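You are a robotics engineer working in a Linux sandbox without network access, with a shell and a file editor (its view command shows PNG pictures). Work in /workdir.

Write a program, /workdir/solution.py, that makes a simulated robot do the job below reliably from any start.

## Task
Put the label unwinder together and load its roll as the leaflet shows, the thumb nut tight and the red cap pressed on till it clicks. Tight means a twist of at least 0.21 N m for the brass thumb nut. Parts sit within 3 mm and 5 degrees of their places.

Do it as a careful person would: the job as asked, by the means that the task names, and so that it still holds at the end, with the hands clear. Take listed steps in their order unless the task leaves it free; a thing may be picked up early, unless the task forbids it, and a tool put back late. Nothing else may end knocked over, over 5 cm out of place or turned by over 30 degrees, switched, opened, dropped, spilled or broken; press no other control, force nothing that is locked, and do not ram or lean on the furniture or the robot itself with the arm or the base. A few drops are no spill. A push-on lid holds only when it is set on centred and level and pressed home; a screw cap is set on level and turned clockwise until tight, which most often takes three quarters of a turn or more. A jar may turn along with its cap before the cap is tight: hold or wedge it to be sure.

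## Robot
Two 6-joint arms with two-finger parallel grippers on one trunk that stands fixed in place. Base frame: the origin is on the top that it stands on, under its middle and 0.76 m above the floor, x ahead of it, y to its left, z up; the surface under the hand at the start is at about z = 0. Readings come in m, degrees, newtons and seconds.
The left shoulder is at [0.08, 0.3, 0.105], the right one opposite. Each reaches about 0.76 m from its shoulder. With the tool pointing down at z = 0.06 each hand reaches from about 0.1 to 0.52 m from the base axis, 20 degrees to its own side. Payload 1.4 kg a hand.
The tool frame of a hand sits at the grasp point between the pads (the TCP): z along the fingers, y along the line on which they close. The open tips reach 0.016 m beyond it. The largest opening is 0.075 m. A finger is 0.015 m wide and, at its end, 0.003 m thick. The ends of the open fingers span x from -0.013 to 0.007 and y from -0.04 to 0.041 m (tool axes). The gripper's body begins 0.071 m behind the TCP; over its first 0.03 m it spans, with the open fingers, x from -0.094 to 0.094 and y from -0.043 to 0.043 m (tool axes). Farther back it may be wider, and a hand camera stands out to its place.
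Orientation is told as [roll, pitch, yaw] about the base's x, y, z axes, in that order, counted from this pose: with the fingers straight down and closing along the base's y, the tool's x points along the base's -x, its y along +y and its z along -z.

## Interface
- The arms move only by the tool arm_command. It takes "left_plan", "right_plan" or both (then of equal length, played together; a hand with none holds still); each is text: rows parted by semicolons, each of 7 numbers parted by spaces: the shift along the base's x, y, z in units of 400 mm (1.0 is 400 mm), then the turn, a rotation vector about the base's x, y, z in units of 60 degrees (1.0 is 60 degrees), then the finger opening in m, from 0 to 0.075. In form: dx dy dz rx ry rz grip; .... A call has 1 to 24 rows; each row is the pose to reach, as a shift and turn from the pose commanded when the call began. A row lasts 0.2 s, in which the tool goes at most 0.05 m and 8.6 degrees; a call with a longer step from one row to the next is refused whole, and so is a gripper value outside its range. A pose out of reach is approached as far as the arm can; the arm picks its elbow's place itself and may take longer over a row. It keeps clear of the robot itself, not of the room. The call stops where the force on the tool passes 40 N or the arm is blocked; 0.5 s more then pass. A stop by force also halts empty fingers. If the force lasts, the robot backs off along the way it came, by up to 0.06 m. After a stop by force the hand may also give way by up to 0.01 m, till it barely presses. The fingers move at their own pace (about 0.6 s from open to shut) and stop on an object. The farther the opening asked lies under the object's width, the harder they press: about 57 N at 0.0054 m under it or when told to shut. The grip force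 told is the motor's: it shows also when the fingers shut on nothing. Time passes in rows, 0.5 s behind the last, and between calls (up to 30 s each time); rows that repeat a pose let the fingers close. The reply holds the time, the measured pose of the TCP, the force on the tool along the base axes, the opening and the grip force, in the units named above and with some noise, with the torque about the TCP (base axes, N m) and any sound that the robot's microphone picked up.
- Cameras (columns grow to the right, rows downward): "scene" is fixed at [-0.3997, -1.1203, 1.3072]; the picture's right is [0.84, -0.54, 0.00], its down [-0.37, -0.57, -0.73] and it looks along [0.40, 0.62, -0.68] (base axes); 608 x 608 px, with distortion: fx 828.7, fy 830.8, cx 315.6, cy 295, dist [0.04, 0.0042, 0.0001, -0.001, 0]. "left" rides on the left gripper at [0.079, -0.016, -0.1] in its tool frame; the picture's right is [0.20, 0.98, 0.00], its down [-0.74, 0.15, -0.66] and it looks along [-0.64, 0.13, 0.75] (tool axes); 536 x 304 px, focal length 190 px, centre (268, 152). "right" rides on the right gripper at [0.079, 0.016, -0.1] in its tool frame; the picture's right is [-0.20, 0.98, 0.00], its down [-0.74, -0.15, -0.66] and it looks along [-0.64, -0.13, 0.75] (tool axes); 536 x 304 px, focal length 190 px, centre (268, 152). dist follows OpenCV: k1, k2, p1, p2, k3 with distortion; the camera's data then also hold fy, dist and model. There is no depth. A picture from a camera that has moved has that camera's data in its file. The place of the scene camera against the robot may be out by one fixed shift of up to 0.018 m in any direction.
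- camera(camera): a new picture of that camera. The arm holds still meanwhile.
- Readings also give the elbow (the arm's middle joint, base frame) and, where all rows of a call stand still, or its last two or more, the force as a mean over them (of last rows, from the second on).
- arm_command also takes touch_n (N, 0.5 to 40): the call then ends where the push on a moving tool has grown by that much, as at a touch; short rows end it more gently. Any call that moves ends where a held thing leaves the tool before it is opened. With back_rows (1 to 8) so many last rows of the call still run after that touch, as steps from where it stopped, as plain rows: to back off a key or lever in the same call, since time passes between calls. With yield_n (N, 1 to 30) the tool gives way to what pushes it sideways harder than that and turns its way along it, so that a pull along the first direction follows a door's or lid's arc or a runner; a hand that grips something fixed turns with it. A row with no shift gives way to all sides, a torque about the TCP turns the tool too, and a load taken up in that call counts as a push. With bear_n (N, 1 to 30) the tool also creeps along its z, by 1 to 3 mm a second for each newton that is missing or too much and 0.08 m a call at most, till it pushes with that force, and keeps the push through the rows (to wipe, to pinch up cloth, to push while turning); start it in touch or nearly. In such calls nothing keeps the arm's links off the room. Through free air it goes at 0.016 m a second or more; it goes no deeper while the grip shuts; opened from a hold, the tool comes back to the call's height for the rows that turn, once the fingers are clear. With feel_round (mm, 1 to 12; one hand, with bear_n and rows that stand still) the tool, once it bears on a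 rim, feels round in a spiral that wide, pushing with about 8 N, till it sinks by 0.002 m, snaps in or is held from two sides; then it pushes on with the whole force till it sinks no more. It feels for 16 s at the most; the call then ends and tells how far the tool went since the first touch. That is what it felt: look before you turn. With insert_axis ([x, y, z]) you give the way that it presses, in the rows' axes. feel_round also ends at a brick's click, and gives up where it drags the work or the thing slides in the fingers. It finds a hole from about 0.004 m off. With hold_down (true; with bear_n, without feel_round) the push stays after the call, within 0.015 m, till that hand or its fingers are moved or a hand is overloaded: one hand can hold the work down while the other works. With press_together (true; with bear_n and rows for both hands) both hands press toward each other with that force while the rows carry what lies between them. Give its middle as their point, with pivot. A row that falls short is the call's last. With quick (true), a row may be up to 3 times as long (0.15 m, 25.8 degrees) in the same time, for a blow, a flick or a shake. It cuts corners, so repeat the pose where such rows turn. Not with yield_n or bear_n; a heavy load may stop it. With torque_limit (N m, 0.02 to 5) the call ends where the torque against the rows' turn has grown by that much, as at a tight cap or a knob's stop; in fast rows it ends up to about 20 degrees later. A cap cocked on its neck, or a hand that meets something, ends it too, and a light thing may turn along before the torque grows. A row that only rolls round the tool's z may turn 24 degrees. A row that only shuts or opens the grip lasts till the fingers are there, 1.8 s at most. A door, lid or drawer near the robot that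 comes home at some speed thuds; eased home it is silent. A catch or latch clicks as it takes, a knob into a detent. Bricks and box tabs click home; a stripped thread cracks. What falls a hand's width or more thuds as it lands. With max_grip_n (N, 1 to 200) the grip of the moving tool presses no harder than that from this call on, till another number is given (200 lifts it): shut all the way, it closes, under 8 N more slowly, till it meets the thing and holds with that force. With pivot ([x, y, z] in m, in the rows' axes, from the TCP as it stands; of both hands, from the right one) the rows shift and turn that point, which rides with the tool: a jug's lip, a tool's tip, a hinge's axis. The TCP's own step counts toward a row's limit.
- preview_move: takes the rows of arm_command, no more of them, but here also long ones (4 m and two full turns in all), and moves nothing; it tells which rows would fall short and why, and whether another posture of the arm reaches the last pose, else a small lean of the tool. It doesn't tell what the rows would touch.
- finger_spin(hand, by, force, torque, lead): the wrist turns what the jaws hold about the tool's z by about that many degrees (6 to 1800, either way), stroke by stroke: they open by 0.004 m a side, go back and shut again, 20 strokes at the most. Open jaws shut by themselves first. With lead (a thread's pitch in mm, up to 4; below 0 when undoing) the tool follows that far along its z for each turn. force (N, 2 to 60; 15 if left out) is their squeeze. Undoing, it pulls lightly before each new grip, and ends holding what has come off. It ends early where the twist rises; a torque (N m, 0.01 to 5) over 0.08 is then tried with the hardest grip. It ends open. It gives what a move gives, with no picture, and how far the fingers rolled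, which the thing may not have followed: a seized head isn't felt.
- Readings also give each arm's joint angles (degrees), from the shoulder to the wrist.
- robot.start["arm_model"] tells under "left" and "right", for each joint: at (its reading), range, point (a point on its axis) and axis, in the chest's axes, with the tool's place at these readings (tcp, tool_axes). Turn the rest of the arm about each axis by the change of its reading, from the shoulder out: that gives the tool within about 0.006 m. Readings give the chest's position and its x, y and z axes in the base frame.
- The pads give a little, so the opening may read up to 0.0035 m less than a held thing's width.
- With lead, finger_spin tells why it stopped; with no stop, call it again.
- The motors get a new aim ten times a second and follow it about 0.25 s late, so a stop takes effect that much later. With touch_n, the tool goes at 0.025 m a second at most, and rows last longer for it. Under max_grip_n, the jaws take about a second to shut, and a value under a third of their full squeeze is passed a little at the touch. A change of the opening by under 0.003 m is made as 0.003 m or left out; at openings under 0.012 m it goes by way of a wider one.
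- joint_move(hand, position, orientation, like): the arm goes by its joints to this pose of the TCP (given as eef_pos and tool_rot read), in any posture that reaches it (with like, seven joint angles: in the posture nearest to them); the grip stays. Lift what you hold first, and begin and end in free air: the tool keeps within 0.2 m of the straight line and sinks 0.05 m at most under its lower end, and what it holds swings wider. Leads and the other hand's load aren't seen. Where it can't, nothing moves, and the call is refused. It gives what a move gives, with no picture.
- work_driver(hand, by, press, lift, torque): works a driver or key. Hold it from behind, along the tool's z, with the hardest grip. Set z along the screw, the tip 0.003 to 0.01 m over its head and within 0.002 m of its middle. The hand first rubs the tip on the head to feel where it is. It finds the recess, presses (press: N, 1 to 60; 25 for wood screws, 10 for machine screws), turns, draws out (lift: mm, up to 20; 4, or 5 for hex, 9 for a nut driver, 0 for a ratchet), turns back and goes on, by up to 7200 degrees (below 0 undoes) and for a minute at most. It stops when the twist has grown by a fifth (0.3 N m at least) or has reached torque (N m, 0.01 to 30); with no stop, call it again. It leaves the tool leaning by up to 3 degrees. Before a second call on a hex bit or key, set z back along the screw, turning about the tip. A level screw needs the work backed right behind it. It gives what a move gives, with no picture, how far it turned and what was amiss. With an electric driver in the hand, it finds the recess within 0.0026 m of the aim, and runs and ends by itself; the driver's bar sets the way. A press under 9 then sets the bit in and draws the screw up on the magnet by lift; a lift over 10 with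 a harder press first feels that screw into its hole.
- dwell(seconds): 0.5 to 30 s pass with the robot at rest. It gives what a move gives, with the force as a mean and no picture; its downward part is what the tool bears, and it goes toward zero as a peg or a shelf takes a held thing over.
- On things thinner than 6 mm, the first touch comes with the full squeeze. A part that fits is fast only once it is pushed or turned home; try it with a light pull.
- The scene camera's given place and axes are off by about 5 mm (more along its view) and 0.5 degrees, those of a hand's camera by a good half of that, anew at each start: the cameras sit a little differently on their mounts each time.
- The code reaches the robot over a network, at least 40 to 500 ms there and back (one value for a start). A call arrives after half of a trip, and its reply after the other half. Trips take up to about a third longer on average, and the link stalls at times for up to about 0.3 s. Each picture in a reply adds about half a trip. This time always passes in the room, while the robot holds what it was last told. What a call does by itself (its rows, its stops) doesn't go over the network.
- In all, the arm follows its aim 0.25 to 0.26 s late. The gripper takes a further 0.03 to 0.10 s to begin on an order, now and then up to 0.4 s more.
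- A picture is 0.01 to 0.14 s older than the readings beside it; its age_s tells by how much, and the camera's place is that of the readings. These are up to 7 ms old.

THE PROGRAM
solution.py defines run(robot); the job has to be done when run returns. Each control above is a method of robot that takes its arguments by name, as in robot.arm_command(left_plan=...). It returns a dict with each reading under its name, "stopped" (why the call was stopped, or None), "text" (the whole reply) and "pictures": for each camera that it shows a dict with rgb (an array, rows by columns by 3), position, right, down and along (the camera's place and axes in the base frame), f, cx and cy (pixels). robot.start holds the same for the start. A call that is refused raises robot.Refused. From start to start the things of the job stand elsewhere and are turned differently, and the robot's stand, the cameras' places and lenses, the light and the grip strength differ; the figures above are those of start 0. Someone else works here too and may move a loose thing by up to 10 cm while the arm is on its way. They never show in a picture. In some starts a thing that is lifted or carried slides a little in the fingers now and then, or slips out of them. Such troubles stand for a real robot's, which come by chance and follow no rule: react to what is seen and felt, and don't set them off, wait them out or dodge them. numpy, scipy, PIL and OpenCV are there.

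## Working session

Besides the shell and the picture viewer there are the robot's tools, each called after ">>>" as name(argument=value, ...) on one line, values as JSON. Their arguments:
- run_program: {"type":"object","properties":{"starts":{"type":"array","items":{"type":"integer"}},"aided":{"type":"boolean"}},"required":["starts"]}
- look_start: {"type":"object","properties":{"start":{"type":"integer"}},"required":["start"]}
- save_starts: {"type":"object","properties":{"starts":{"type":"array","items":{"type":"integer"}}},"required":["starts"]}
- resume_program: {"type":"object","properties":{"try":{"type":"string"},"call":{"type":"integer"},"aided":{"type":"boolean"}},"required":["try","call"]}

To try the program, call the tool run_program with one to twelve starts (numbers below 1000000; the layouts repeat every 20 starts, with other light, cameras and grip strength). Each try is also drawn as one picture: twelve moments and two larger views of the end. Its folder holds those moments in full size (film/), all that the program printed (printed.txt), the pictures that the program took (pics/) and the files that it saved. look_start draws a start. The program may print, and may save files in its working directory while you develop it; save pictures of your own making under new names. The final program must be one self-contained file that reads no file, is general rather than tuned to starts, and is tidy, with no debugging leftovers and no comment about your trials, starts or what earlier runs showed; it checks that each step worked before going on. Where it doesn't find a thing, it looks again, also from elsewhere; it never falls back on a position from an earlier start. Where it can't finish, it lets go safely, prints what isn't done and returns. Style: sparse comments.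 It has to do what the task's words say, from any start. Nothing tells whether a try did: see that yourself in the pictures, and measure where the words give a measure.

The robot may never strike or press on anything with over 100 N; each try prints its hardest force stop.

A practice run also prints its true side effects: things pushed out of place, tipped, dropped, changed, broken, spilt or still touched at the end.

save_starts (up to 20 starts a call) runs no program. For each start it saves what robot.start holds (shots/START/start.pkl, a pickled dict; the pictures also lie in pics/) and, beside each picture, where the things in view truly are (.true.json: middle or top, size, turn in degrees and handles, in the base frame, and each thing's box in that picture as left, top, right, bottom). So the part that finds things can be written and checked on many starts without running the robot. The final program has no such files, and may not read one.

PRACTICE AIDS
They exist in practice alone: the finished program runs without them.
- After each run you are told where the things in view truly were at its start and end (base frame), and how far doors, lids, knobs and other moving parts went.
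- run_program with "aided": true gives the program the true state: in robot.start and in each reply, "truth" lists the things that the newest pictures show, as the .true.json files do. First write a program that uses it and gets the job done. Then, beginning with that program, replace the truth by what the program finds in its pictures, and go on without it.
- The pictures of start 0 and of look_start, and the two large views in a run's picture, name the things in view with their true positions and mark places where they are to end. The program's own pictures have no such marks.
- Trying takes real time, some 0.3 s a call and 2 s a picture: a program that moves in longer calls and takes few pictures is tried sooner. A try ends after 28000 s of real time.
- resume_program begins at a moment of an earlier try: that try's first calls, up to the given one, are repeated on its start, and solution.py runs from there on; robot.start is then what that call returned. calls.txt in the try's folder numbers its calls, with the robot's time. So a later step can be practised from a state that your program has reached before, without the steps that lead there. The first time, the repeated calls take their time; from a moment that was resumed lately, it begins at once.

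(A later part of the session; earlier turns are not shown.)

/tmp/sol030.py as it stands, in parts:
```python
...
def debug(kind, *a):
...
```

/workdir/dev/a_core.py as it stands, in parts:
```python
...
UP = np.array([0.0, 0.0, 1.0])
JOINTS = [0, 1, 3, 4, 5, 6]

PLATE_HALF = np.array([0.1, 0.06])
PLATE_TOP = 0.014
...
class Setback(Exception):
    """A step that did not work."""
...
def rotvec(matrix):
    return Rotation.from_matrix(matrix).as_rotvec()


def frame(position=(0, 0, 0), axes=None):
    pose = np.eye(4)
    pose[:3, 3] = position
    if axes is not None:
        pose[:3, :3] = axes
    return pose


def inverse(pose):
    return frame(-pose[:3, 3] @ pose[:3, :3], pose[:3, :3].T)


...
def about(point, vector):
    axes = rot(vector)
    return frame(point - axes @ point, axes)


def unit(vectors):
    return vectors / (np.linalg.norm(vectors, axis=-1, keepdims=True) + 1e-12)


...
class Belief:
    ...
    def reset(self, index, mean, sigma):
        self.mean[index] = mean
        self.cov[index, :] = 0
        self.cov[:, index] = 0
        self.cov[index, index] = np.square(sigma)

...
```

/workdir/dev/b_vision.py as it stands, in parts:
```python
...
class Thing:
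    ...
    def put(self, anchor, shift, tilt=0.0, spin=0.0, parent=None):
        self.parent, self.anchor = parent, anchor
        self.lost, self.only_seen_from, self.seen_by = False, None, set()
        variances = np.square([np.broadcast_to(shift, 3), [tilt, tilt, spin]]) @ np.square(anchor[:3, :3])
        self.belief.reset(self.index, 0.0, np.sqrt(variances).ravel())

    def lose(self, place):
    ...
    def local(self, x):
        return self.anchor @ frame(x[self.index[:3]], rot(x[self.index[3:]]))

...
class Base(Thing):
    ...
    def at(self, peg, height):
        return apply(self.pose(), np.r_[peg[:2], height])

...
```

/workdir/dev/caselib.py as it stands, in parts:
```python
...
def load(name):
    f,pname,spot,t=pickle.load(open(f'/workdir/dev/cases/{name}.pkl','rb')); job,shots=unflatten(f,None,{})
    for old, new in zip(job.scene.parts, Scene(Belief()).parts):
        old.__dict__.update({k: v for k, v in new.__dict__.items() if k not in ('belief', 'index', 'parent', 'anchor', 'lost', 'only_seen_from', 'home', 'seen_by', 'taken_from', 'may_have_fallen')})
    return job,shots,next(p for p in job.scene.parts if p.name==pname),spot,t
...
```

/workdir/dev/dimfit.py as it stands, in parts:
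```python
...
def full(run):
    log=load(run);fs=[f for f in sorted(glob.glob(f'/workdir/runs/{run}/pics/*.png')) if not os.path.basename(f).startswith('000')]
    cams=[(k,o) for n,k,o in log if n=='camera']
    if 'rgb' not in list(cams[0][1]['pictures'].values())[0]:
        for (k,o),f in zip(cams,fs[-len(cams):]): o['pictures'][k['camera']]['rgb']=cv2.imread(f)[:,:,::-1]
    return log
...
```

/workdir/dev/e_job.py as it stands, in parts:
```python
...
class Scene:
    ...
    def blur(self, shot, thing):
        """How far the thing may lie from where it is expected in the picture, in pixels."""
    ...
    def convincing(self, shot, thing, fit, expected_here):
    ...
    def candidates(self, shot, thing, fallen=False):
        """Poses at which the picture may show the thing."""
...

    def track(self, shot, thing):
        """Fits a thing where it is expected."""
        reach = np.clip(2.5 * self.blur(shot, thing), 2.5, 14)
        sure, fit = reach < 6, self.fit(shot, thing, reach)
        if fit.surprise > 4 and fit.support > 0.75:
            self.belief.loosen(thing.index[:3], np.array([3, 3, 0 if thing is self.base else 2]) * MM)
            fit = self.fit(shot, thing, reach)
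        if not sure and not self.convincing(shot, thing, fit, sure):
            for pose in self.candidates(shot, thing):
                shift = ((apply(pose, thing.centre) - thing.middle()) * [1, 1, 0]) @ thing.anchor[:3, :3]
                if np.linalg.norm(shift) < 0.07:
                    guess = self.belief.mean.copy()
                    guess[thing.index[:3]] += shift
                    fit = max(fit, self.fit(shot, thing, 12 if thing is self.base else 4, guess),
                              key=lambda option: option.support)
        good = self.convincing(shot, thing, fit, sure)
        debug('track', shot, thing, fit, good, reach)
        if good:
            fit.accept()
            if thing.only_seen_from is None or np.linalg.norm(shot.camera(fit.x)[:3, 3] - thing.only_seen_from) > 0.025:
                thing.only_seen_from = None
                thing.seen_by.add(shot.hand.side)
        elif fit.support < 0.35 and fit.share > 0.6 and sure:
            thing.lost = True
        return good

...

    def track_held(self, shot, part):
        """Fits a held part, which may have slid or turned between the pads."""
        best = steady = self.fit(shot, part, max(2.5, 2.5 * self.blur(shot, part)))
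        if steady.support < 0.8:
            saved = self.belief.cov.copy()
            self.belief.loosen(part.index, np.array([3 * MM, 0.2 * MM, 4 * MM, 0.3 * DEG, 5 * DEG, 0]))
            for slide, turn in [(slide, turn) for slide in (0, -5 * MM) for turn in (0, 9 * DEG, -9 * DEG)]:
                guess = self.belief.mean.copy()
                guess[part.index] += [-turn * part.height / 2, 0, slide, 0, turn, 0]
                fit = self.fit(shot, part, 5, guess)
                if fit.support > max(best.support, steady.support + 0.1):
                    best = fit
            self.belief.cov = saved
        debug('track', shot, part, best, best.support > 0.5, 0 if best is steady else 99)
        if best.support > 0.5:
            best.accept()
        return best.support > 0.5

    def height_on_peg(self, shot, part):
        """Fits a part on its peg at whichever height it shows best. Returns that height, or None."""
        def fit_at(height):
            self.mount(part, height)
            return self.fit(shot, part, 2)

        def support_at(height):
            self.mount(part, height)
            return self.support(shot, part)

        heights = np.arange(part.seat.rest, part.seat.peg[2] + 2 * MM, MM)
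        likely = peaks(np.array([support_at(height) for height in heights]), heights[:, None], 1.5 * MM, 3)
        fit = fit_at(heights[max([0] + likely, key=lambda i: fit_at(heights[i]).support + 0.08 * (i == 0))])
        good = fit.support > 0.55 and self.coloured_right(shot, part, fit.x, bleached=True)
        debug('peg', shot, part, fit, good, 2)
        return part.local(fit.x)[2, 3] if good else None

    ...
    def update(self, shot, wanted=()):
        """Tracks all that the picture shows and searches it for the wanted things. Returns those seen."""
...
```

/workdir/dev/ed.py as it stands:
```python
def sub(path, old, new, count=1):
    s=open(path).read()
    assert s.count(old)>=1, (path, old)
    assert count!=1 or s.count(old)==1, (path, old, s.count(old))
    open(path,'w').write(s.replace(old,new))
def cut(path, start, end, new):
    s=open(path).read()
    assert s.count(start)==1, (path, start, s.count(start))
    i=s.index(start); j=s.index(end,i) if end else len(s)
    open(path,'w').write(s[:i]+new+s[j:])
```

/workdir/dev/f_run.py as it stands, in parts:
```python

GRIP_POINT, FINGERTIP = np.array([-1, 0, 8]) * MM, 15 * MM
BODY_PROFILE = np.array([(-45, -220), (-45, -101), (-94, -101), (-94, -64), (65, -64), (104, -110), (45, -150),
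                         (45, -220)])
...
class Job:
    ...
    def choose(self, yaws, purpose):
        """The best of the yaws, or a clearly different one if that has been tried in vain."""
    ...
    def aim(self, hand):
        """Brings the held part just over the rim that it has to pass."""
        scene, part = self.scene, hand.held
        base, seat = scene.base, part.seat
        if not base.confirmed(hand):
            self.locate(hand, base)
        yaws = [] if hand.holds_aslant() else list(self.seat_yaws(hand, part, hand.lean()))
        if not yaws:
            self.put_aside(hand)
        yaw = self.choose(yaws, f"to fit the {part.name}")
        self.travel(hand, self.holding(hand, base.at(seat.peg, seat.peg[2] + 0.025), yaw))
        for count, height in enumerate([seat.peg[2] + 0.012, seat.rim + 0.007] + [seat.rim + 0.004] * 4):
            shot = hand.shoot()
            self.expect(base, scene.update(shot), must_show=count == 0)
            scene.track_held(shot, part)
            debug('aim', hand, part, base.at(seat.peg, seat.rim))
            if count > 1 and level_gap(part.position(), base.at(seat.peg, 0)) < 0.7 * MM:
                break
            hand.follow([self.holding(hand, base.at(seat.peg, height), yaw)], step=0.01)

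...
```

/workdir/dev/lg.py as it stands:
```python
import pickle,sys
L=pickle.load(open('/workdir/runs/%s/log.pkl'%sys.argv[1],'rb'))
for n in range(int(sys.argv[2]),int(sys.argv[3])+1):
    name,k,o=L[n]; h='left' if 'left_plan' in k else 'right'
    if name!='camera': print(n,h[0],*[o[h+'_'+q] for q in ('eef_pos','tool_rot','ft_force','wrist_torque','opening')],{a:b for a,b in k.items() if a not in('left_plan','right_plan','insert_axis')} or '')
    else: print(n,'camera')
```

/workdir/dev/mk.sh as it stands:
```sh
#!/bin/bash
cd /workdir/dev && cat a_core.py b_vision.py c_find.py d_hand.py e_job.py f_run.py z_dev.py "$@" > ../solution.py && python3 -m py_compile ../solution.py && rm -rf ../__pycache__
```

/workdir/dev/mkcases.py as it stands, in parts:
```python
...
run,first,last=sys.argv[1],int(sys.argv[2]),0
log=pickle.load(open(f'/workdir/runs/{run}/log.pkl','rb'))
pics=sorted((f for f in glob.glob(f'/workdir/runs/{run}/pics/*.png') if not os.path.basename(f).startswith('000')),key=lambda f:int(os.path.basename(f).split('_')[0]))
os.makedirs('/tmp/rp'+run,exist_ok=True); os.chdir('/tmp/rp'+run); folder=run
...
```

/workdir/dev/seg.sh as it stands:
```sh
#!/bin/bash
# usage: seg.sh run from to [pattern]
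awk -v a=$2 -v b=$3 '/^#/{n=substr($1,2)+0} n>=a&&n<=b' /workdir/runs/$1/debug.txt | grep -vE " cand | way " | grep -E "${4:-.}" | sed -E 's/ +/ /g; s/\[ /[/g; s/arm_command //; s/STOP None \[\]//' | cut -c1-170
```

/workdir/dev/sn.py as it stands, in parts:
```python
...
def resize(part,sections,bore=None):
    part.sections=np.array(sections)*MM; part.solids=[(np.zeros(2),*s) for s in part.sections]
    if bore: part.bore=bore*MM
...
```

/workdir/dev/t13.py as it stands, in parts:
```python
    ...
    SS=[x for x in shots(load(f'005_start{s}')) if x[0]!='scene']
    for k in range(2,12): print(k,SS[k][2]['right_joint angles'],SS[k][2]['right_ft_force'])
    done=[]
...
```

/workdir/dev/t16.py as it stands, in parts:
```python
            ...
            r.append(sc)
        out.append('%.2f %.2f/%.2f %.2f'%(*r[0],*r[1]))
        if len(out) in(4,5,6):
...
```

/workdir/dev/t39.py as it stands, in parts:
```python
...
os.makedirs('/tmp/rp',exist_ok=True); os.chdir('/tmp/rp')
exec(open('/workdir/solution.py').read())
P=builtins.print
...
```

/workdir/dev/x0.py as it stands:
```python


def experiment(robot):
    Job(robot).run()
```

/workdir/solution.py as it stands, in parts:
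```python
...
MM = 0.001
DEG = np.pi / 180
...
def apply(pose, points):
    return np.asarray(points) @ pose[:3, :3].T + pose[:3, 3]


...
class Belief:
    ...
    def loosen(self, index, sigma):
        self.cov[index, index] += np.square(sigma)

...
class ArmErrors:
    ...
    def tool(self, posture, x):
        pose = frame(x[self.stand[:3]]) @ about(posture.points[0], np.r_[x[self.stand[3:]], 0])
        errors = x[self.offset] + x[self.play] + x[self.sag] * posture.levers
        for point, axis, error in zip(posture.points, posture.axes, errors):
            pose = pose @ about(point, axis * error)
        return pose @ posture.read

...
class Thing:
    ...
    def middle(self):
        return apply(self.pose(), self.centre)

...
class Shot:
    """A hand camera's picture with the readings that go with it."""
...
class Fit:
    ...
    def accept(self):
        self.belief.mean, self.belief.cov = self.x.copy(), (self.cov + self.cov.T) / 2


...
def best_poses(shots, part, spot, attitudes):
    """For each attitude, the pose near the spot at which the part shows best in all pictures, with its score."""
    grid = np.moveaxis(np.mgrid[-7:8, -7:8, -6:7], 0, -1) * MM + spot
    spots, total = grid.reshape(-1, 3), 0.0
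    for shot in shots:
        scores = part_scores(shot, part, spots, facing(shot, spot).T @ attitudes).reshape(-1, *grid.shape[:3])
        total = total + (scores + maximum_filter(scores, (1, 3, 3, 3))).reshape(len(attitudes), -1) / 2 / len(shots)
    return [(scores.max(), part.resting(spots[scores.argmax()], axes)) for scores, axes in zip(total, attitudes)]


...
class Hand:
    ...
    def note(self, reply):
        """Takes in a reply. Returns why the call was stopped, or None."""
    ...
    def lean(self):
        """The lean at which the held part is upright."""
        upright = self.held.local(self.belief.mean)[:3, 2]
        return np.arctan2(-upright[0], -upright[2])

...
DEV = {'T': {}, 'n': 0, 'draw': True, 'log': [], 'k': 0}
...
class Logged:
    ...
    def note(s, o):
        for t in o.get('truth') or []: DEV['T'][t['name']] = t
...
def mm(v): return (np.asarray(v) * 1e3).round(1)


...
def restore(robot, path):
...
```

```bash
cd /workdir/dev && ls ../runs/030_start66/*.pkl && cat > t40.py <<'E'
import sys, os, pickle, glob
os.makedirs('/tmp/rp',exist_ok=True); os.chdir('/tmp/rp')
exec(open('/workdir/solution.py').read())
P=builtins.print; DEV['draw']=False
run='030_start66'
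log=pickle.load(open(f'/workdir/runs/{run}/log.pkl','rb'))
pics=sorted((f for f in glob.glob(f'/workdir/runs/{run}/pics/*.png') if not os.path.basename(f).startswith('000')),key=lambda f:int(os.path.basename(f).split('_')[0]))
cams=[i for i,e in enumerate(log) if e[0]=='camera']
for n in [c for c in cams if c>=388][:26]:
    job=restore(None,f'/workdir/runs/{run}/state_thumb.pkl'); sc=job.scene; R=job.right; b=job.belief
    if n==388: P('limits',(R.chain.limits/DEG).round(0).tolist(),'off',(b.mean[R.errors.offset]/DEG).round(2),'sag',(b.mean[R.errors.sag]/DEG).round(2))
    R.note(log[n-1][2]); pic=dict(log[n][2]['pictures']['right']); pic['rgb']=cv2.imread(pics[cams.index(n)])[:,:,::-1]
    shot=Shot(pic,R); b.loosen(R.errors.play,np.full(6,1.0*DEG))
    fit=max((sc.fit(shot,sc.roller,r) for r in (3,8,14,20)),key=lambda f:f.support); fit.accept()
    f2=sc.fit(shot,sc.cap,6)
    if f2.support>.7: f2.accept()
    d=R.errors.tool(shot.posture,b.mean); x0=b.mean.copy(); x0[R.errors.play]=0; d0=R.errors.tool(shot.posture,x0)
    P(n,(R.angles/DEG).round(1),'%.2f %.2f'%(fit.support,f2.support),(b.mean[R.errors.play]/DEG).round(2),mm(d[:3,3]-d0[:3,3]),log[n-1][2]['right_ft_force'])
E
python3 t40.py
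```

```text
../runs/030_start66/log.pkl
../runs/030_start66/state_hub.pkl
../runs/030_start66/state_thumb.pkl
limits [[-148.0, 173.0], [-88.0, 118.0], [2.0, 175.0], [-88.0, 88.0], [2.0, 178.0], [-118.0, 118.0]] off [-0.03  0.79  0.24  3.36  0.26  1.49] sag [ 0.    1.06 -0.51  7.91  2.54  0.  ]
388 [-22.6  25.5  65.6  80.3  90.2  -1. ] 0.98 0.77 [-0.1   0.08 -0.06 -0.   -0.19 -0.35] [ 0.1 -0.4 -0.2] [-3.9, 2.4, -2.4]
390 [-22.2  47.6  41.3  77.2  90.4  -1.1] 0.85 0.00 [-0.53 -0.11  0.42  0.48 -0.05 -0.01] [-4.7 -2.5 -0.9] [-2.9, 1.6, -1.5]
395 [-22.3  25.3  66.1  80.9  90.3  -1.4] 0.98 0.84 [-0.37 -0.02  0.11 -0.06 -0.15 -0.31] [-0.9 -1.9 -0.3] [-3.4, 1.8, -2.0]
397 [-21.3  47.3  41.8  78.4  83.9 -39.6] 0.88 0.00 [-0.47 -0.17  0.58  0.37  0.76 -0.08] [-5.5 -4.3 -1.1] [-2.4, 1.5, -1.3]
402 [-22.8  25.   66.1  81.   89.9  -1.6] 0.98 0.81 [-0.21 -0.08  0.06  0.01 -0.   -0.13] [-0.8 -1.2  0.2] [-3.7, 1.3, -2.8]
404 [-22.9  47.9  41.   78.7  96.9  37.1] 0.78 1.00 [-0.66 -0.45  1.2  -0.15 -0.14 -0.35] [-5.  -3.4 -1.7] [-0.3, 0.8, 0.0]
409 [-22.2  24.2  67.1  80.5  90.1  -1.3] 0.98 0.81 [ 0.09  0.05 -0.    0.03  0.1  -0.19] [-0.   0.2 -0.2] [3.1, -1.0, 1.7]
411 [-26.   25.8  65.4  80.8  89.4 -16.1] 0.98 0.98 [ 0.08  0.    0.05 -0.02  0.03 -0.21] [ 0.1  0.2 -0.2] [-0.8, 0.3, -0.5]
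413 [-22.5  48.1  40.5  77.1  90.2  -2.1] 0.86 0.00 [-0.57 -0.15  0.75  0.17  0.13 -0.09] [-4.8 -3.4 -2.1] [3.7, -2.0, 1.1]
418 [-22.4  25.3  65.6  81.3  90.4  -1.2] 0.97 0.84 [-0.24 -0.03  0.11 -0.08 -0.06 -0.22] [-0.6 -1.4 -0.3] [-3.8, 1.8, -1.4]
420 [-18.5  25.7  65.4  81.   91.4  13.5] 0.98 0.91 [ 0.02  0.17 -0.24  0.14  0.29  0.02] [ 0.1 -0.8 -0.1] [-3.8, 1.6, -1.3]
422 [-21.5  47.1  42.5  77.9  84.2 -39.8] 0.92 0.00 [-0.36 -0.12  0.58  0.24  0.8  -0.1 ] [-4.7 -3.8 -1.4] [0.2, -0.9, -0.1]
427 [-22.9  25.1  66.   81.2  89.9  -1.6] 0.98 0.79 [-0.19 -0.1   0.1  -0.04 -0.07 -0.2 ] [-0.7 -0.9  0.2] [-3.9, 0.9, -2.1]
429 [-18.3  25.2  66.5  80.3  91.8  13.5] 0.98 0.88 [-0.31  0.16 -0.21  0.12 -0.07 -0.16] [-0.3 -1.8 -0.1] [-2.3, 1.0, -1.3]
431 [-23.   48.7  39.2  79.7  96.6  37.2] 0.79 0.98 [-0.93 -0.32  1.2  -0.07 -0.47 -0.52] [-5.9 -4.5 -2.6] [4.6, -1.0, 1.4]
436 [-22.3  24.6  66.7  80.7  90.3  -1.3] 0.98 0.91 [-0.02  0.14 -0.24  0.25 -0.1  -0.27] [-0.2 -0.   0.2] [-3.7, 1.5, -2.1]
438 [-19.3  25.5  66.1  80.4  91.1  13.1] 0.98 0.92 [-0.33  0.22 -0.22  0.16 -0.19 -0.35] [-0.4 -1.7 -0.3] [-0.6, 0.5, -0.4]
441 [-22.6  49.2  39.4  77.7  90.4  -1.3] 0.81 0.00 [-0.89 -0.1   0.68  0.29 -0.33 -0.06] [-5.6 -4.4 -2.1] [-3.5, 2.1, -1.3]
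446 [-22.7  25.9  65.6  81.1  90.2  -1.4] 0.97 0.86 [-0.4   0.09 -0.01  0.01 -0.24 -0.48] [-0.8 -2.  -0.5] [-3.0, 2.3, -1.7]
448 [-18.3  24.9  66.5  80.4  91.2  13.5] 0.97 0.86 [-0.12  0.08 -0.03  0.01  0.07 -0.  ] [-0.2 -0.9 -0.4] [-2.1, 0.7, -1.5]
450 [-21.7  46.8  42.3  78.1  84.1 -39.7] 0.91 0.00 [-0.22 -0.1   0.6   0.23  0.81 -0.11] [-4.3 -2.8 -1.7] [3.0, -1.0, 0.8]
455 [-22.8  25.   66.   81.   90.2  -1.6] 0.98 0.83 [-0.39  0.1  -0.1   0.11 -0.26 -0.41] [-0.8 -1.8 -0.2] [2.0, -1.2, 1.9]
457 [-23.1  48.3  40.7  79.   96.5  36.9] 0.81 1.00 [-0.64 -0.45  1.19 -0.12  0.03 -0.27] [-5.2 -3.6 -1.7] [-4.1, 1.1, -2.3]
462 [-21.9  25.2  65.4  81.2  90.7  -1.1] 0.98 0.84 [-0.03  0.01  0.15 -0.07 -0.09 -0.3 ] [-0.3 -0.1 -0.7] [0.8, -0.3, 0.9]
464 [-25.7  25.4  66.2  80.3  89.6 -16. ] 0.98 0.89 [ 0.01  0.04  0.05  0.02  0.01 -0.25] [-0.2 -0.  -0.4] [3.5, -1.7, 1.4]
466 [-22.8  45.6  45.8  73.6  90.1  -1.6] 0.85 0.00 [-0.71  0.02  0.52 -0.14 -0.44  0.  ] [-2.8 -3.5 -2.5] [-1.6, 1.1, -1.1]
```

```bash
cd /workdir/dev && python3 - <<'E'
from ed import *
cut('e_job.py','    def track(self, shot, thing):','        good = self.convincing(shot, thing, fit, sure)','''    def track(self, shot, thing):
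        """Fits a thing where it is expected, or else near there."""
        reach, is_base = np.clip(2.5 * self.blur(shot, thing), 2.5, 14), thing is self.base
        sure, fit, slack = reach < 6, self.fit(shot, thing, reach), np.array([3, 3, 0 if is_base else 2]) * MM
        if fit.surprise > 4 and fit.support > 0.75:
            self.belief.loosen(thing.index[:3], slack)
            fit = self.fit(shot, thing, reach)
        if not self.convincing(shot, thing, fit, False) and not (sure and (is_base or fit.share < 0.6)):
            for pose in self.candidates(shot, thing):
                shift = ((apply(pose, thing.centre) - thing.middle()) * [1, 1, 0]) @ thing.anchor[:3, :3]
                if np.linalg.norm(shift) < (0.015 if sure else 0.07):
                    self.belief.loosen(thing.index[:3], slack * sure)
                    guess = self.belief.mean.copy()
                    guess[thing.index[:3]] += shift
                    fit = max(fit, self.fit(shot, thing, 12 if is_base else 4, guess), key=lambda each: each.support)
''')
E
./mk.sh x0.py; cat > t41.py <<'E'
import sys, os, pickle, glob
os.makedirs('/tmp/rp',exist_ok=True); os.chdir('/tmp/rp')
exec(open('/workdir/solution.py').read())
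print=builtins.print; DEV['draw']=False
run='030_start66'
log=pickle.load(open(f'/workdir/runs/{run}/log.pkl','rb'))
pics=sorted((f for f in glob.glob(f'/workdir/runs/{run}/pics/*.png') if not os.path.basename(f).startswith('000')),key=lambda f:int(os.path.basename(f).split('_')[0]))
cams=[i for i,e in enumerate(log) if e[0]=='camera']
for n in (390,397,404,413,431,441):
    job=restore(None,f'/workdir/runs/{run}/state_thumb.pkl'); sc=job.scene; R=job.right
    R.note(log[n-1][2]); pic=dict(log[n][2]['pictures']['right']); pic['rgb']=cv2.imread(pics[cams.index(n)])[:,:,::-1]
    DEV['n']=n; sc.update(Shot(pic,R))
E
python3 t41.py | cut -c1-100; ./seg.sh 030_start60 425 470 | grep -vE "track (base|orange|red)" | sed 's/ true None None//' | cut -c1-150
```

```text
#390 cand guide roller 0.61 [ 0.497 -0.478  0.004] [0. 0. 1.]
#390 cand guide roller 0.34 [ 0.373 -0.617  0.004] [0. 0. 1.]
#390 cand guide roller 0.34 [ 0.395 -0.618  0.004] [0. 0. 1.]
#390 track guide roller OK sup 0.81 sh 1.00 su 2.1 re 3.2 [ 497.  -477.9    3.6] true None None
#397 cand guide roller 0.73 [ 0.499 -0.474  0.004] [0. 0. 1.]
#397 cand guide roller 0.33 [ 0.622 -0.594  0.004] [0. 0. 1.]
#397 cand guide roller 0.29 [ 0.677 -0.622  0.004] [0. 0. 1.]
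#397 track guide roller OK sup 0.88 sh 1.00 su 2.8 re 3.3 [ 497.9 -475.1    4.1] true None None
#404 cand guide roller 0.58 [ 0.498 -0.478  0.004] [0. 0. 1.]
#404 cand guide roller 0.23 [ 0.682 -0.535  0.004] [0. 0. 1.]
#404 cand guide roller 0.23 [ 0.706 -0.471  0.004] [0. 0. 1.]
#404 track guide roller OK sup 0.78 sh 1.00 su 2.2 re 3.3 [ 497.  -477.5    4.1] true None None
#404 track red cap FAIL sup 0.23 sh 0.55 su 1.8 re 3.4 [ 363.3 -451.9    4.3] true None None
#413 cand guide roller 0.65 [ 0.498 -0.477  0.004] [0. 0. 1.]
#413 cand guide roller 0.34 [ 0.374 -0.619  0.004] [0. 0. 1.]
#413 cand guide roller 0.31 [ 0.395 -0.619  0.004] [0. 0. 1.]
#413 track guide roller OK sup 0.88 sh 1.00 su 2.4 re 3.3 [ 497.3 -477.     4.7] true None None
#431 cand guide roller 0.57 [ 0.498 -0.477  0.004] [0. 0. 1.]
#431 cand guide roller 0.21 [ 0.709 -0.47   0.004] [0. 0. 1.]
#431 cand guide roller 0.2 [ 0.395 -0.605  0.004] [0. 0. 1.]
#431 track guide roller OK sup 0.77 sh 1.00 su 2.6 re 3.3 [ 497.9 -477.2    4.9] true None None
#431 track red cap FAIL sup 0.20 sh 0.52 su 2.0 re 3.4 [ 363.4 -452.     4.3] true None None
#441 cand guide roller 0.59 [ 0.498 -0.476  0.004] [0. 0. 1.]
#441 cand guide roller 0.34 [ 0.374 -0.616  0.004] [0. 0. 1.]
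#441 cand guide roller 0.3 [ 0.397 -0.615  0.004] [0. 0. 1.]
#441 track guide roller OK sup 0.81 sh 1.00 su 2.7 re 3.3 [ 498.  -476.4    4.6] true None None
#426 track guide roller OK sup 0.62 sh 0.77 su 2.3 re 99.0 [255.8 50.5 98.3] inhand [12.2 0.1 31.3] [-0.9 28.9]
#426 aim guide roller [-1.7 -6.9 11.3] tilt [0.7 6.2] F [1.4 1.3 1.4] op 0.0206
#428 track guide roller OK sup 0.68 sh 0.77 su 1.6 re 0.0 [256.3 52.9 98.1] inhand [12.8 0. 31.1] [-1. 29.2]
#428 aim guide roller [-1.1 -4.5 11.1] tilt [0.1 0.5] F [-0.9 -1.2 5.2] op 0.0206
#430 track guide roller OK sup 0.69 sh 0.80 su 1.2 re 99.0 [256.4 54.4 93.1] inhand [16. 0. 30.9] [-1.1 31.3]
#430 aim guide roller [-1. -3.1 6.1] tilt [0.1 1.7] F [-1.2 -3.2 2.6] op 0.0204
#432 track guide roller OK sup 0.66 sh 0.80 su 1.9 re 0.0 [257.4 57.4 85.7] inhand [16.2 -0.1 31.3] [-1.2 31.9]
#432 aim guide roller [-0.1 -0.1 -1.3] tilt [0.2 1. ] F [0.9 -1.3 3.5] op 0.0206
#440 {'bear_n': 5, 'insert_axis': [-0.047, -0.045, -0.998], 'feel_round': 4} t 809.5 F [-0.4, -1.5, 6.8] M [-0.02, 0.02, 0.03] op 0.0204 27.1 STOP Non
#441 {'bear_n': 1, 'insert_axis': [-0.044, -0.047, -0.998]} t 812.6 F [2.9, 5.6, -1.1] M [0.0, 0.22, -0.02] op 0.0204 27.3 
#442 track guide roller OK sup 0.56 sh 0.80 su 2.0 re 0.0 [258.1 62. 44.4] inhand [16.7 -0.2 30.7] [-1.4 32.6]
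#442 low guide roller [0.6 4.6 16.4] tilt [-4.7 -6.2] F [2.9 5.6 -1.1] op 0.0204
Setback: the guide roller did not go on.
#445 {} t 820.1 F [0.7, 0.9, 1.8] M [0.02, 0.04, -0.01] op 0.0061 0.1 STOP stopped in row 11 (right hand): the held thing left the tool; the commanded
Setback: the guide roller slipped out of the fingers.
#449 examine guide roller 1.66 [211.2 -128.8 29.2] [-0.01 -0. 1. ] true None
#457 examine guide roller 1.66 [212. -128.6 26.1] [-0. -0. 1.] true None
#457 plan guide roller ('right', 15)
#459 track guide roller OK sup 0.87 sh 1.00 su 0.9 re 2.5 [212.2 -128.5 1.1]
#462 track guide roller OK sup 0.84 sh 1.00 su 3.2 re 2.5 [212.1 -128.5 1.2]
#467 track guide roller OK sup 0.88 sh 1.00 su 1.6 re 2.5 [212.1 -128.4 1.1]
#467 grasp miss (tool) [-0.1 -1.6 0.5] [0.2 0.1 0.2] F [1.1 0.4 0.4]
#468 {'max_grip_n': 30} t 890.1 F [-0.8, -0.7, -0.5] M [0.01, 0.03, 0.0] op 0.0206 27.3 
#469 track guide roller OK sup 0.80 sh 0.81 su 0.6 re 0.0 [213.2 -129.2 1.7] inhand [5. 0.2 29.8] [-0. -0.2]
#469 held guide roller [5. 0.2 29.8] dx [0.1 0.2 0.3] [-0. -0.2 -0. ] op 0.0206 27.3 F [-0.8 -0.7 -0.5]
```

```bash
cd /workdir/dev && ./seg.sh 030_start60 410 426 | grep -vE "track (base|orange|red)" | sed 's/ true None None//' | cut -c1-150; python3 lg.py 030_start60 417 446 | cut -c1-150; python3 - <<'E'
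import cv2,glob,numpy as np
fs=[f for f in sorted(glob.glob('/workdir/runs/030_start60/fit_4*roller.jpg')) if 415<=int(f.split('_')[-2])<=442]
print([f.split('_')[-2] for f in fs])
ims=[cv2.imread(f)[230:630,620:1000] for f in fs][-8:]
while len(ims)%4: ims.append(ims[0]*0)
cv2.imwrite('/tmp/pic.png',np.vstack([np.hstack(ims[i:i+4]) for i in range(0,len(ims),4)]))
E
```

```text
#411 track guide roller OK sup 0.91 sh 1.00 su 0.9 re 2.8 [515.4 -375.2 5.9]
#417 track guide roller OK sup 0.76 sh 1.00 su 0.7 re 3.4 [515.5 -375.2 5.9]
#417 grasp miss (tool) [-0.1 0.2 -0.4] [0.1 -0.2 -0.1] F [-0.1 -0.7 0. ]
#418 {'max_grip_n': 30} t 761.0 F [-1.0, -0.4, 0.2] M [0.02, 0.02, 0.02] op 0.0206 27.9 
#419 track guide roller OK sup 0.82 sh 0.80 su 1.2 re 0.0 [515.5 -375.8 5.7] inhand [3.6 -0.2 30.3] [-0.1 0.7]
#419 held guide roller [3.6 -0.2 30.3] dx [0.1 -0.2 -0.3] [-0.1 0.7 -0. ] op 0.0206 27.9 F [-1. -0.4 0.2]
#421 track guide roller FAIL sup 0.50 sh 0.77 su 4.2 re 99.0 [514.9 -375.9 57.6] inhand [4.5 0.2 34.5] [-0.6 16.8]
#421 held guide roller [3.6 -0.2 30.3] dx [0.1 -0.2 -0.3] [-0.1 0.7 -0. ] op 0.0204 27.3 F [-1.9 0.6 -1.4]
#424 track guide roller OK sup 0.60 sh 0.76 su 5.1 re 99.0 [256.9 54.6 107.1] inhand [7.9 -0. 35.2] [-0.5 23.2]
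#424 aim guide roller [-0.6 -2.9 20.1] tilt [2.9 21.5] F [2.2 2.2 0.9] op 0.0204
#426 track guide roller OK sup 0.62 sh 0.77 su 2.3 re 99.0 [255.8 50.5 98.3] inhand [12.2 0.1 31.3] [-0.9 28.9]
#426 aim guide roller [-1.7 -6.9 11.3] tilt [0.7 6.2] F [1.4 1.3 1.4] op 0.0206
417 camera
418 r [0.5049, -0.3704, 0.0327] [0.3, -10.3, -7.8] [-1.0, -0.4, 0.2] [0.02, 0.02, 0.02] 0.0206 {'max_grip_n': 30}
419 camera
420 r [0.5043, -0.3702, 0.0884] [0.3, -9.8, -7.8] [-1.9, 0.6, -1.4] [0.0, 0.0, -0.03] 0.0204 
421 camera
422 r [0.2405, -0.1126, 0.1569] [1.3, -11.1, 49.1] [0.7, -0.3, -1.0] [0.04, -0.01, -0.02] 0.0204 
423 r [0.2598, 0.0378, 0.1427] [2.9, -12.5, 81.6] [2.2, 2.2, 0.9] [-0.05, 0.0, -0.04] 0.0204 
424 camera
425 r [0.257, 0.0299, 0.1237] [3.7, -34.3, 80.3] [1.4, 1.3, 1.4] [-0.15, -0.02, -0.01] 0.0206 
426 camera
427 r [0.2573, 0.0307, 0.1209] [4.4, -40.4, 79.5] [-0.9, -1.2, 5.2] [-0.16, 0.04, -0.03] 0.0206 
428 camera
429 r [0.2571, 0.0345, 0.1176] [4.4, -41.4, 79.8] [-1.2, -3.2, 2.6] [-0.07, 0.06, 0.02] 0.0204 
430 camera
431 r [0.2578, 0.0371, 0.111] [4.8, -42.6, 79.5] [0.9, -1.3, 3.5] [-0.22, 0.0, -0.05] 0.0206 
432 camera
433 r [0.2583, 0.0377, 0.104] [4.9, -42.9, 79.5] [-1.1, -1.0, 0.8] [-0.07, 0.0, 0.04] 0.0204 
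434 r [0.2582, 0.0392, 0.0954] [5.0, -42.9, 79.5] [-1.0, -2.1, 1.4] [-0.13, -0.11, 0.01] 0.0204 
435 r [0.2583, 0.0392, 0.0899] [5.0, -43.0, 79.7] [-1.9, -1.9, 1.7] [-0.09, -0.14, -0.04] 0.0204 
436 r [0.2581, 0.0394, 0.0809] [5.0, -43.0, 79.8] [-1.6, -0.9, 0.8] [-0.05, -0.16, 0.01] 0.0204 
437 r [0.2584, 0.0396, 0.0711] [5.0, -42.9, 80.0] [-1.2, -0.9, 0.4] [-0.1, -0.14, -0.01] 0.0204 
438 r [0.2587, 0.0398, 0.069] [4.8, -43.3, 80.1] [-1.9, -3.8, 7.4] [-0.14, -0.18, -0.01] 0.0204 
439 r [0.258, 0.0405, 0.0686] [4.9, -43.8, 80.2] [-3.8, -5.9, 9.1] [-0.07, -0.3, 0.03] 0.0204 
440 r [0.2574, 0.0394, 0.0644] [-0.4, -51.4, 85.0] [-0.4, -1.5, 6.8] [-0.02, 0.02, 0.03] 0.0204 {'bear_n': 5, 'feel_round': 4}
441 r [0.2575, 0.0389, 0.0646] [-0.5, -51.1, 84.9] [2.9, 5.6, -1.1] [0.0, 0.22, -0.02] 0.0204 {'bear_n': 1}
442 camera
443 r [0.2477, 0.0204, 0.132] [2.3, -28.9, 82.3] [-0.1, -1.0, -1.4] [0.08, -0.05, 0.0] 0.0206 
444 r [0.2402, 0.0094, 0.1447] [3.9, -25.9, 81.3] [-0.8, -1.3, -1.3] [0.01, -0.04, 0.03] 0.0204 
445 r [0.1928, -0.1535, 0.1604] [1.4, 0.4, 50.5] [0.7, 0.9, 1.8] [0.02, 0.04, -0.01] 0.0061 
446 r [0.1928, -0.1535, 0.1605] [1.5, 0.4, 50.5] [-0.5, -0.4, 0.3] [0.01, -0.01, -0.03] 0.026 
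['419', '421', '424', '426', '428', '430', '432', '442']
```

View /tmp/pic.png

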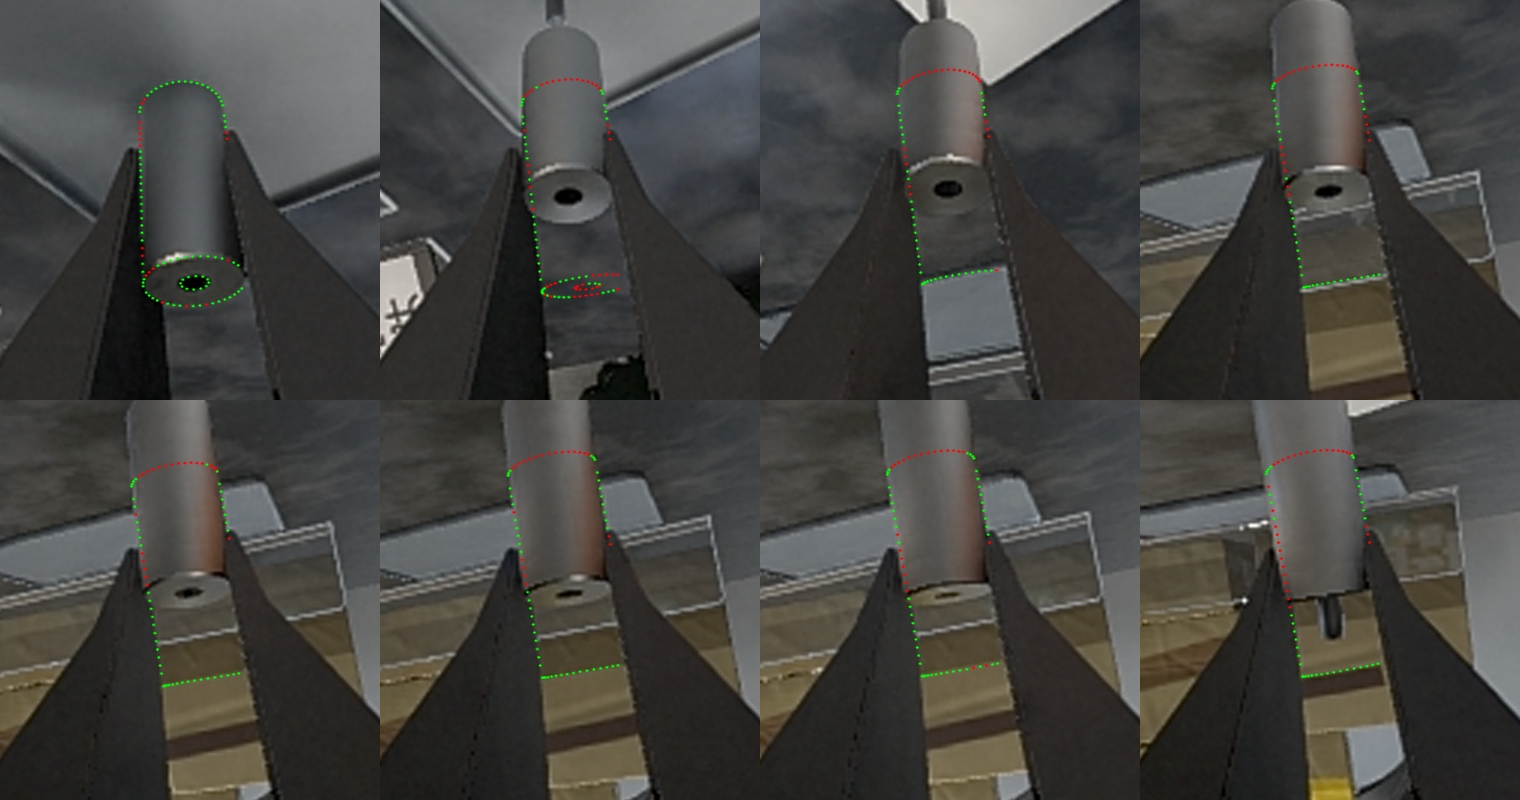

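```bash
cd /workdir/runs && python3 - <<'E'
import glob,re,collections,numpy as np
S=collections.defaultdict(list)
for f in sorted(glob.glob('020_*/debug.txt')+glob.glob('028_*/debug.txt')+glob.glob('030_*/debug.txt')):
    low=collections.defaultdict(list); last={}
    for l in open(f):
        m=re.match(r'#(\d+) track (.*) (OK|FAIL) sup (\S+) .* re (\S+) .*inhand \[(.*?)\]',l)
        if 'grasp miss' in l: last={}
        if m:
            s=float(m[4]); S[m[2]].append(s); p=np.array(m[6].split(),float)
            j=np.linalg.norm(p-last.get(m[2],p)); last[m[2]]=p
            if s<.62 or j>2.5: low[m[2].split()[-2 if 'flange' in m[2] else -1]].append('%s:%.2f%s'%(m[1],s,'/j%.0f'%j if j>2.5 else ''))
    if low: print(f.split('/')[0],*[k+' '+' '.join(v[:7]) for k,v in low.items()],sep=' | ')
for k,v in S.items(): print(k,len(v),np.percentile(v,[1,5,25,50,75]).round(2))
E
```

```text
020_start24 | top 225:0.89/j3
020_start26 | roll 145:0.97/j5 148:0.98/j6 152:0.97/j4 | roller 387:0.90/j4
020_start27 | roll 138:0.93/j3 | nut 214:0.79/j3
020_start29 | roller 407:0.60 412:0.81/j3
028_start28 | nut 240:0.58
028_start35 | hub 128:0.17 131:0.29/j7 133:0.17/j7 135:0.20 148:0.29/j7 152:0.21/j7 156:0.20 | roll 356:0.95/j3 | nut 427:0.76/j3
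030_start60 | hub 136:0.80/j4 | roller 421:0.50/j4 424:0.60/j3 426:0.62/j6 430:0.69/j3 442:0.56
030_start63 | top 216:0.82/j6
030_start66 | top 210:0.71/j3
030_start69 | roller 452:0.60
brake collar 247 [0.64 0.66 0.74 0.79 0.84]
blue hub flange 340 [0.18 0.31 0.79 0.84 0.88]
label roll 247 [0.72 0.75 0.86 0.91 0.94]
orange top flange 291 [0.7  0.74 0.8  0.83 0.85]
thumb nut 251 [0.65 0.69 0.75 0.78 0.86]
guide roller 267 [0.6  0.67 0.75 0.81 0.86]
red cap 236 [0.67 0.72 0.79 0.84 0.88]
```

```bash
cd /workdir/dev && ./seg.sh 028_start35 120 150 "inhand" | sed 's/ true None None//' | cut -c1-130; python3 - <<'E'
import cv2,glob,numpy as np
fs=[f for f in sorted(glob.glob('/workdir/runs/028_start35/fit_1*flange.jpg')) if 124<=int(f.split('_')[-2])<=133]
print([f.split('_')[-2] for f in fs])
ims=[cv2.resize(cv2.imread(f)[200:700,500:1100],None,fx=.66,fy=.66,interpolation=cv2.INTER_AREA) for f in fs][:4]
cv2.imwrite('/tmp/pic.png',np.hstack(ims))
E
```

```text
#126 track blue hub flange OK sup 0.91 sh 0.87 su 0.5 re 0.0 [250.1 212.2 5.4] inhand [4.6 -0.2 22.3] [0.1 -0.1]
#128 track blue hub flange FAIL sup 0.17 sh 0.87 su 0.4 re 0.0 [247.4 214.3 58.9] inhand [4.5 -0.2 22.3] [0.1 -0.1]
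#131 track blue hub flange FAIL sup 0.29 sh 0.86 su 3.3 re 99.0 [175.6 -121.6 124.8] inhand [5.8 -0.6 29.6] [0.6 5.4]
#133 track blue hub flange FAIL sup 0.17 sh 0.86 su 0.5 re 0.0 [177.3 -120.7 117.6] inhand [4.5 -0.2 22.3] [0.1 -0.2]
#135 track blue hub flange FAIL sup 0.20 sh 0.86 su 1.0 re 0.0 [177.4 -120.5 112.1] inhand [4.5 -0.2 22.4] [0.1 -0.1]
#148 track blue hub flange FAIL sup 0.29 sh 0.82 su 5.3 re 99.0 [177.1 -123.3 37.9] inhand [3.7 -0.3 29.8] [1.4 -13.9]
['126', '128', '131', '133']
```

View /tmp/pic.png

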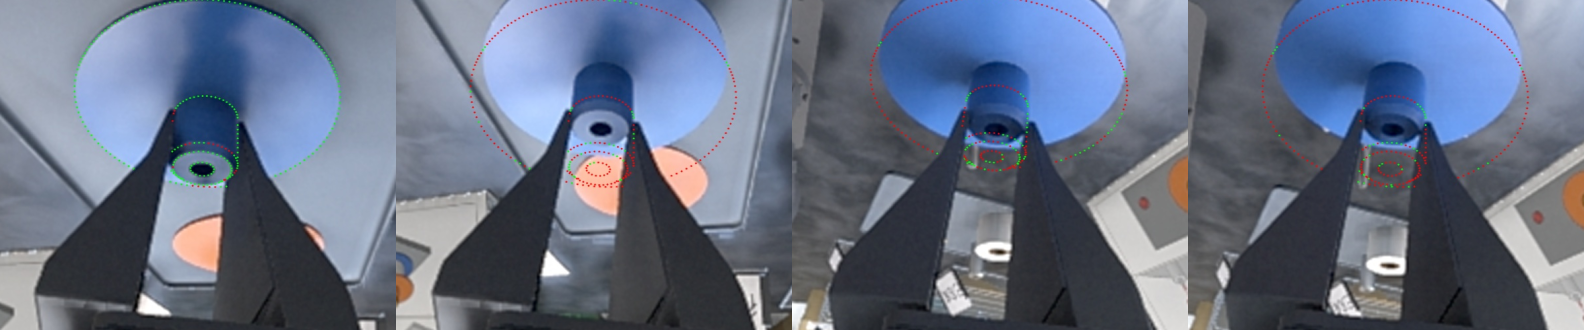

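```bash
cd /workdir/dev && python3 - <<'E'
from ed import *
sub('f_run.py','''GRIP_POINT, FINGERTIP = np.array([-1, 0, 8]) * MM, 15 * MM
''','')
sub('a_core.py','''JOINTS = [0, 1, 3, 4, 5, 6]
''','''JOINTS = [0, 1, 3, 4, 5, 6]
GRIP_POINT, FINGERTIP = np.array([-1, 0, 8]) * MM, 15 * MM
''')
sub('b_vision.py','''        variances = np.square([np.broadcast_to(shift, 3), [tilt, tilt, spin]]) @ np.square(anchor[:3, :3])
        self.belief.reset(self.index, 0.0, np.sqrt(variances).ravel())
''','''        self.belief.reset(self.index, 0.0, self.sigmas(shift, [tilt, tilt, spin]))

    def sigmas(self, shift, turn):
        """Its variables' share of the uncertainties along and about its parent's axes."""
        return np.sqrt(np.square([np.broadcast_to(shift, 3), turn]) @ np.square(self.anchor[:3, :3])).ravel()

    def guess(self, motion):
        """The estimate with this thing moved so in its parent's frame."""
        x = self.belief.mean.copy()
        change = inverse(self.anchor) @ motion @ self.local(x)
        x[self.index] = np.r_[change[:3, 3], rotvec(change[:3, :3])]
        return x
''')
sub('e_job.py','''                shift = ((apply(pose, thing.centre) - thing.middle()) * [1, 1, 0]) @ thing.anchor[:3, :3]
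                if np.linalg.norm(shift) < (0.015 if sure else 0.07):
                    self.belief.loosen(thing.index[:3], slack * sure)
                    guess = self.belief.mean.copy()
                    guess[thing.index[:3]] += shift
                    fit = max(fit, self.fit(shot, thing, 12 if is_base else 4, guess), key=lambda each: each.support)
''','''                shift = (apply(pose, thing.centre) - thing.middle()) * [1, 1, 0]
                if np.linalg.norm(shift) < (0.015 if sure else 0.07):
                    self.belief.loosen(thing.index[:3], slack * sure)
                    shifted = self.fit(shot, thing, 12 if is_base else 4, thing.guess(frame(shift)))
                    fit = max(fit, shifted, key=lambda each: each.support)
''')
cut('e_job.py','    def track_held(self, shot, part):','    def height_on_peg','''    def track_held(self, shot, part):
        """Fits a held part, which may have slid down or turned between the pads."""
        best = steady = self.fit(shot, part, max(2.5, 2.5 * self.blur(shot, part)))
        rating, saved, down = steady.support, self.belief.cov.copy(), -shot.posture.read[2, :3]
        if rating < 0.8:
            self.belief.loosen(part.index, part.sigmas([3 * MM, 0.2 * MM, 6 * MM], [0.3 * DEG, 6 * DEG, 0]))
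            slides = np.arange(0, 6 * MM if rating > 0.65 else min(part.height, 0.03), 5 * MM)
            turns = np.array([0, 9, -9] + [18, -18, 27, -27] * (rating < 0.5)) * DEG
            for slide, turn in product(slides, turns):
                fit = self.fit(shot, part, 5, part.guess(about(GRIP_POINT, [0, turn, 0]) @ frame(slide * down)))
                doubt = 0.1 + 0.01 * fit.surprise ** 2
                if fit.support - doubt > rating:
                    best, rating = fit, fit.support - doubt
            self.belief.cov = saved
        debug('track', shot, part, best, best.support > 0.5, 0 if best is steady else 99)
        if best.support > 0.5:
            best.accept()

''')
sub('f_run.py','''        yaw = self.choose(yaws, f"to fit the {part.name}")
''','''        yaw, lean = self.choose(yaws, f"to fit the {part.name}"), hand.lean()
''')
sub('f_run.py','''            debug('aim', hand, part, base.at(seat.peg, seat.rim))
''','''            debug('aim', hand, part, base.at(seat.peg, seat.rim))
            if abs(hand.lean() - lean) > 8 * DEG:
                raise Setback(f"the {part.name} turned in the fingers")
''')
E
sed -i 's/\[18, -18, 27, -27\] \* (rating < 0.5)/([18, -18, 27, -27] if rating < 0.5 else [])/' e_job.py
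./mk.sh x0.py; cat > t42.py <<'E'
# re-runs in-hand tracking on logged pictures
import sys, os, pickle, glob, re
os.makedirs('/tmp/rp',exist_ok=True); os.chdir('/tmp/rp')
exec(open('/workdir/solution.py').read())
DEV['draw']=False; out=[]
def debug(k,shot,thing,fit,good,reach): out.append((fit.support,fit.surprise,reach))
for run in sys.argv[1:]:
    run=os.path.basename(run)
    log=pickle.load(open(f'/workdir/runs/{run}/log.pkl','rb'))
    pics=sorted((f for f in glob.glob(f'/workdir/runs/{run}/pics/*.png') if not os.path.basename(f).startswith('000')),key=lambda f:int(os.path.basename(f).split('_')[0]))
    cams=[i for i,e in enumerate(log) if e[0]=='camera']
    if not os.path.exists(f'/workdir/runs/{run}/state_thumb.pkl'): continue
    job=restore(None,f'/workdir/runs/{run}/state_thumb.pkl'); sc=job.scene; new=True; t0=time.time(); res=[]
    for l in open(f'/workdir/runs/{run}/debug.txt'):
        if 'grasp miss' in l: new=True
        m=re.match(r'#(\d+) track (.*) (OK|FAIL) sup (\S+) .* re (\S+) .*inhand \[(.*?)\] \[(.*?)\]',l)
        if not m: continue
        n=int(m[1]); part=next(p for p in sc.parts if p.name==m[2]); side=log[n][1]['camera']; H=getattr(job,side); p=np.array(m[6].split(),float)*MM
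        k=n
        while log[k][0]=='camera': k-=1
        H.held=None; H.note(log[k][2]); pic=dict(log[n][2]['pictures'][side]); pic['rgb']=cv2.imread(pics[cams.index(n)])[:,:,::-1]; shot=Shot(pic,H)
        if new:
            for q in sc.parts+[sc.base]: q.lost=True
            up=unit(H.pose()[2,:3]*[1,0,1]); part.put(frame(p,np.c_[np.cross([0,1,0],up),[0,1,0],up]),np.array([1.5,.5,1.5])*MM,.6*DEG,parent=H); new=False
        sc.track_held(shot,part); x=sc.belief.mean; d=part.local(x)[:3,3]-p
        if np.linalg.norm(d)>1.5*MM or abs(out[-1][0]-float(m[4]))>.15: res.append('%d %s %s->%.2f su%.1f %s %.0f/%s'%(n,part.name[:6],m[4],out[-1][0],out[-1][1],mm(d).round(0).astype(int).tolist(),x[part.index[4]]/DEG,m[7].split()[1]))
    builtins.print(run,'%.0fs'%(time.time()-t0),len(res),*res[:9],sep=' | ',flush=True)
E
python3 t42.py 030_start60 028_start35
```

```text
030_start60 | 23s | 8 | 103 brake  0.92->0.77 su0.7 [-1, 0, 0] 0/0.5 | 421 guide  0.50->0.95 su5.1 [3, 0, 20] 0/16.8 | 424 guide  0.60->0.85 su0.7 [2, 0, 21] 1/23.2 | 426 guide  0.62->0.56 su2.6 [-3, 0, 25] 2/28.9 | 428 guide  0.68->0.90 su5.6 [10, 0, 18] 18/29.2 | 430 guide  0.69->0.91 su1.5 [10, 0, 15] 23/31.3 | 432 guide  0.66->0.91 su1.3 [13, 0, 12] 27/31.9 | 442 guide  0.56->0.89 su3.3 [17, 0, 8] 37/32.6
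028_start35 | 46s | 47 | 128 blue h 0.17->0.89 su3.1 [4, 0, 17] -0/-0.1 | 131 blue h 0.29->0.90 su0.9 [4, 0, 10] 5/5.4 | 133 blue h 0.17->0.90 su1.2 [6, 0, 18] 5/-0.2 | 135 blue h 0.20->0.89 su0.6 [6, 0, 18] 5/-0.1 | 148 blue h 0.29->0.82 su3.9 [5, 0, 11] 1/-13.9 | 152 blue h 0.21->0.78 su7.1 [4, 0, 18] 1/-0.1 | 156 blue h 0.20->0.89 su5.4 [4, 0, 17] 2/-0.1 | 158 blue h 0.22->0.92 su3.1 [4, -1, 17] 2/-0.1 | 160 blue h 0.28->0.93 su2.3 [4, 0, 11] 2/-11.9
```

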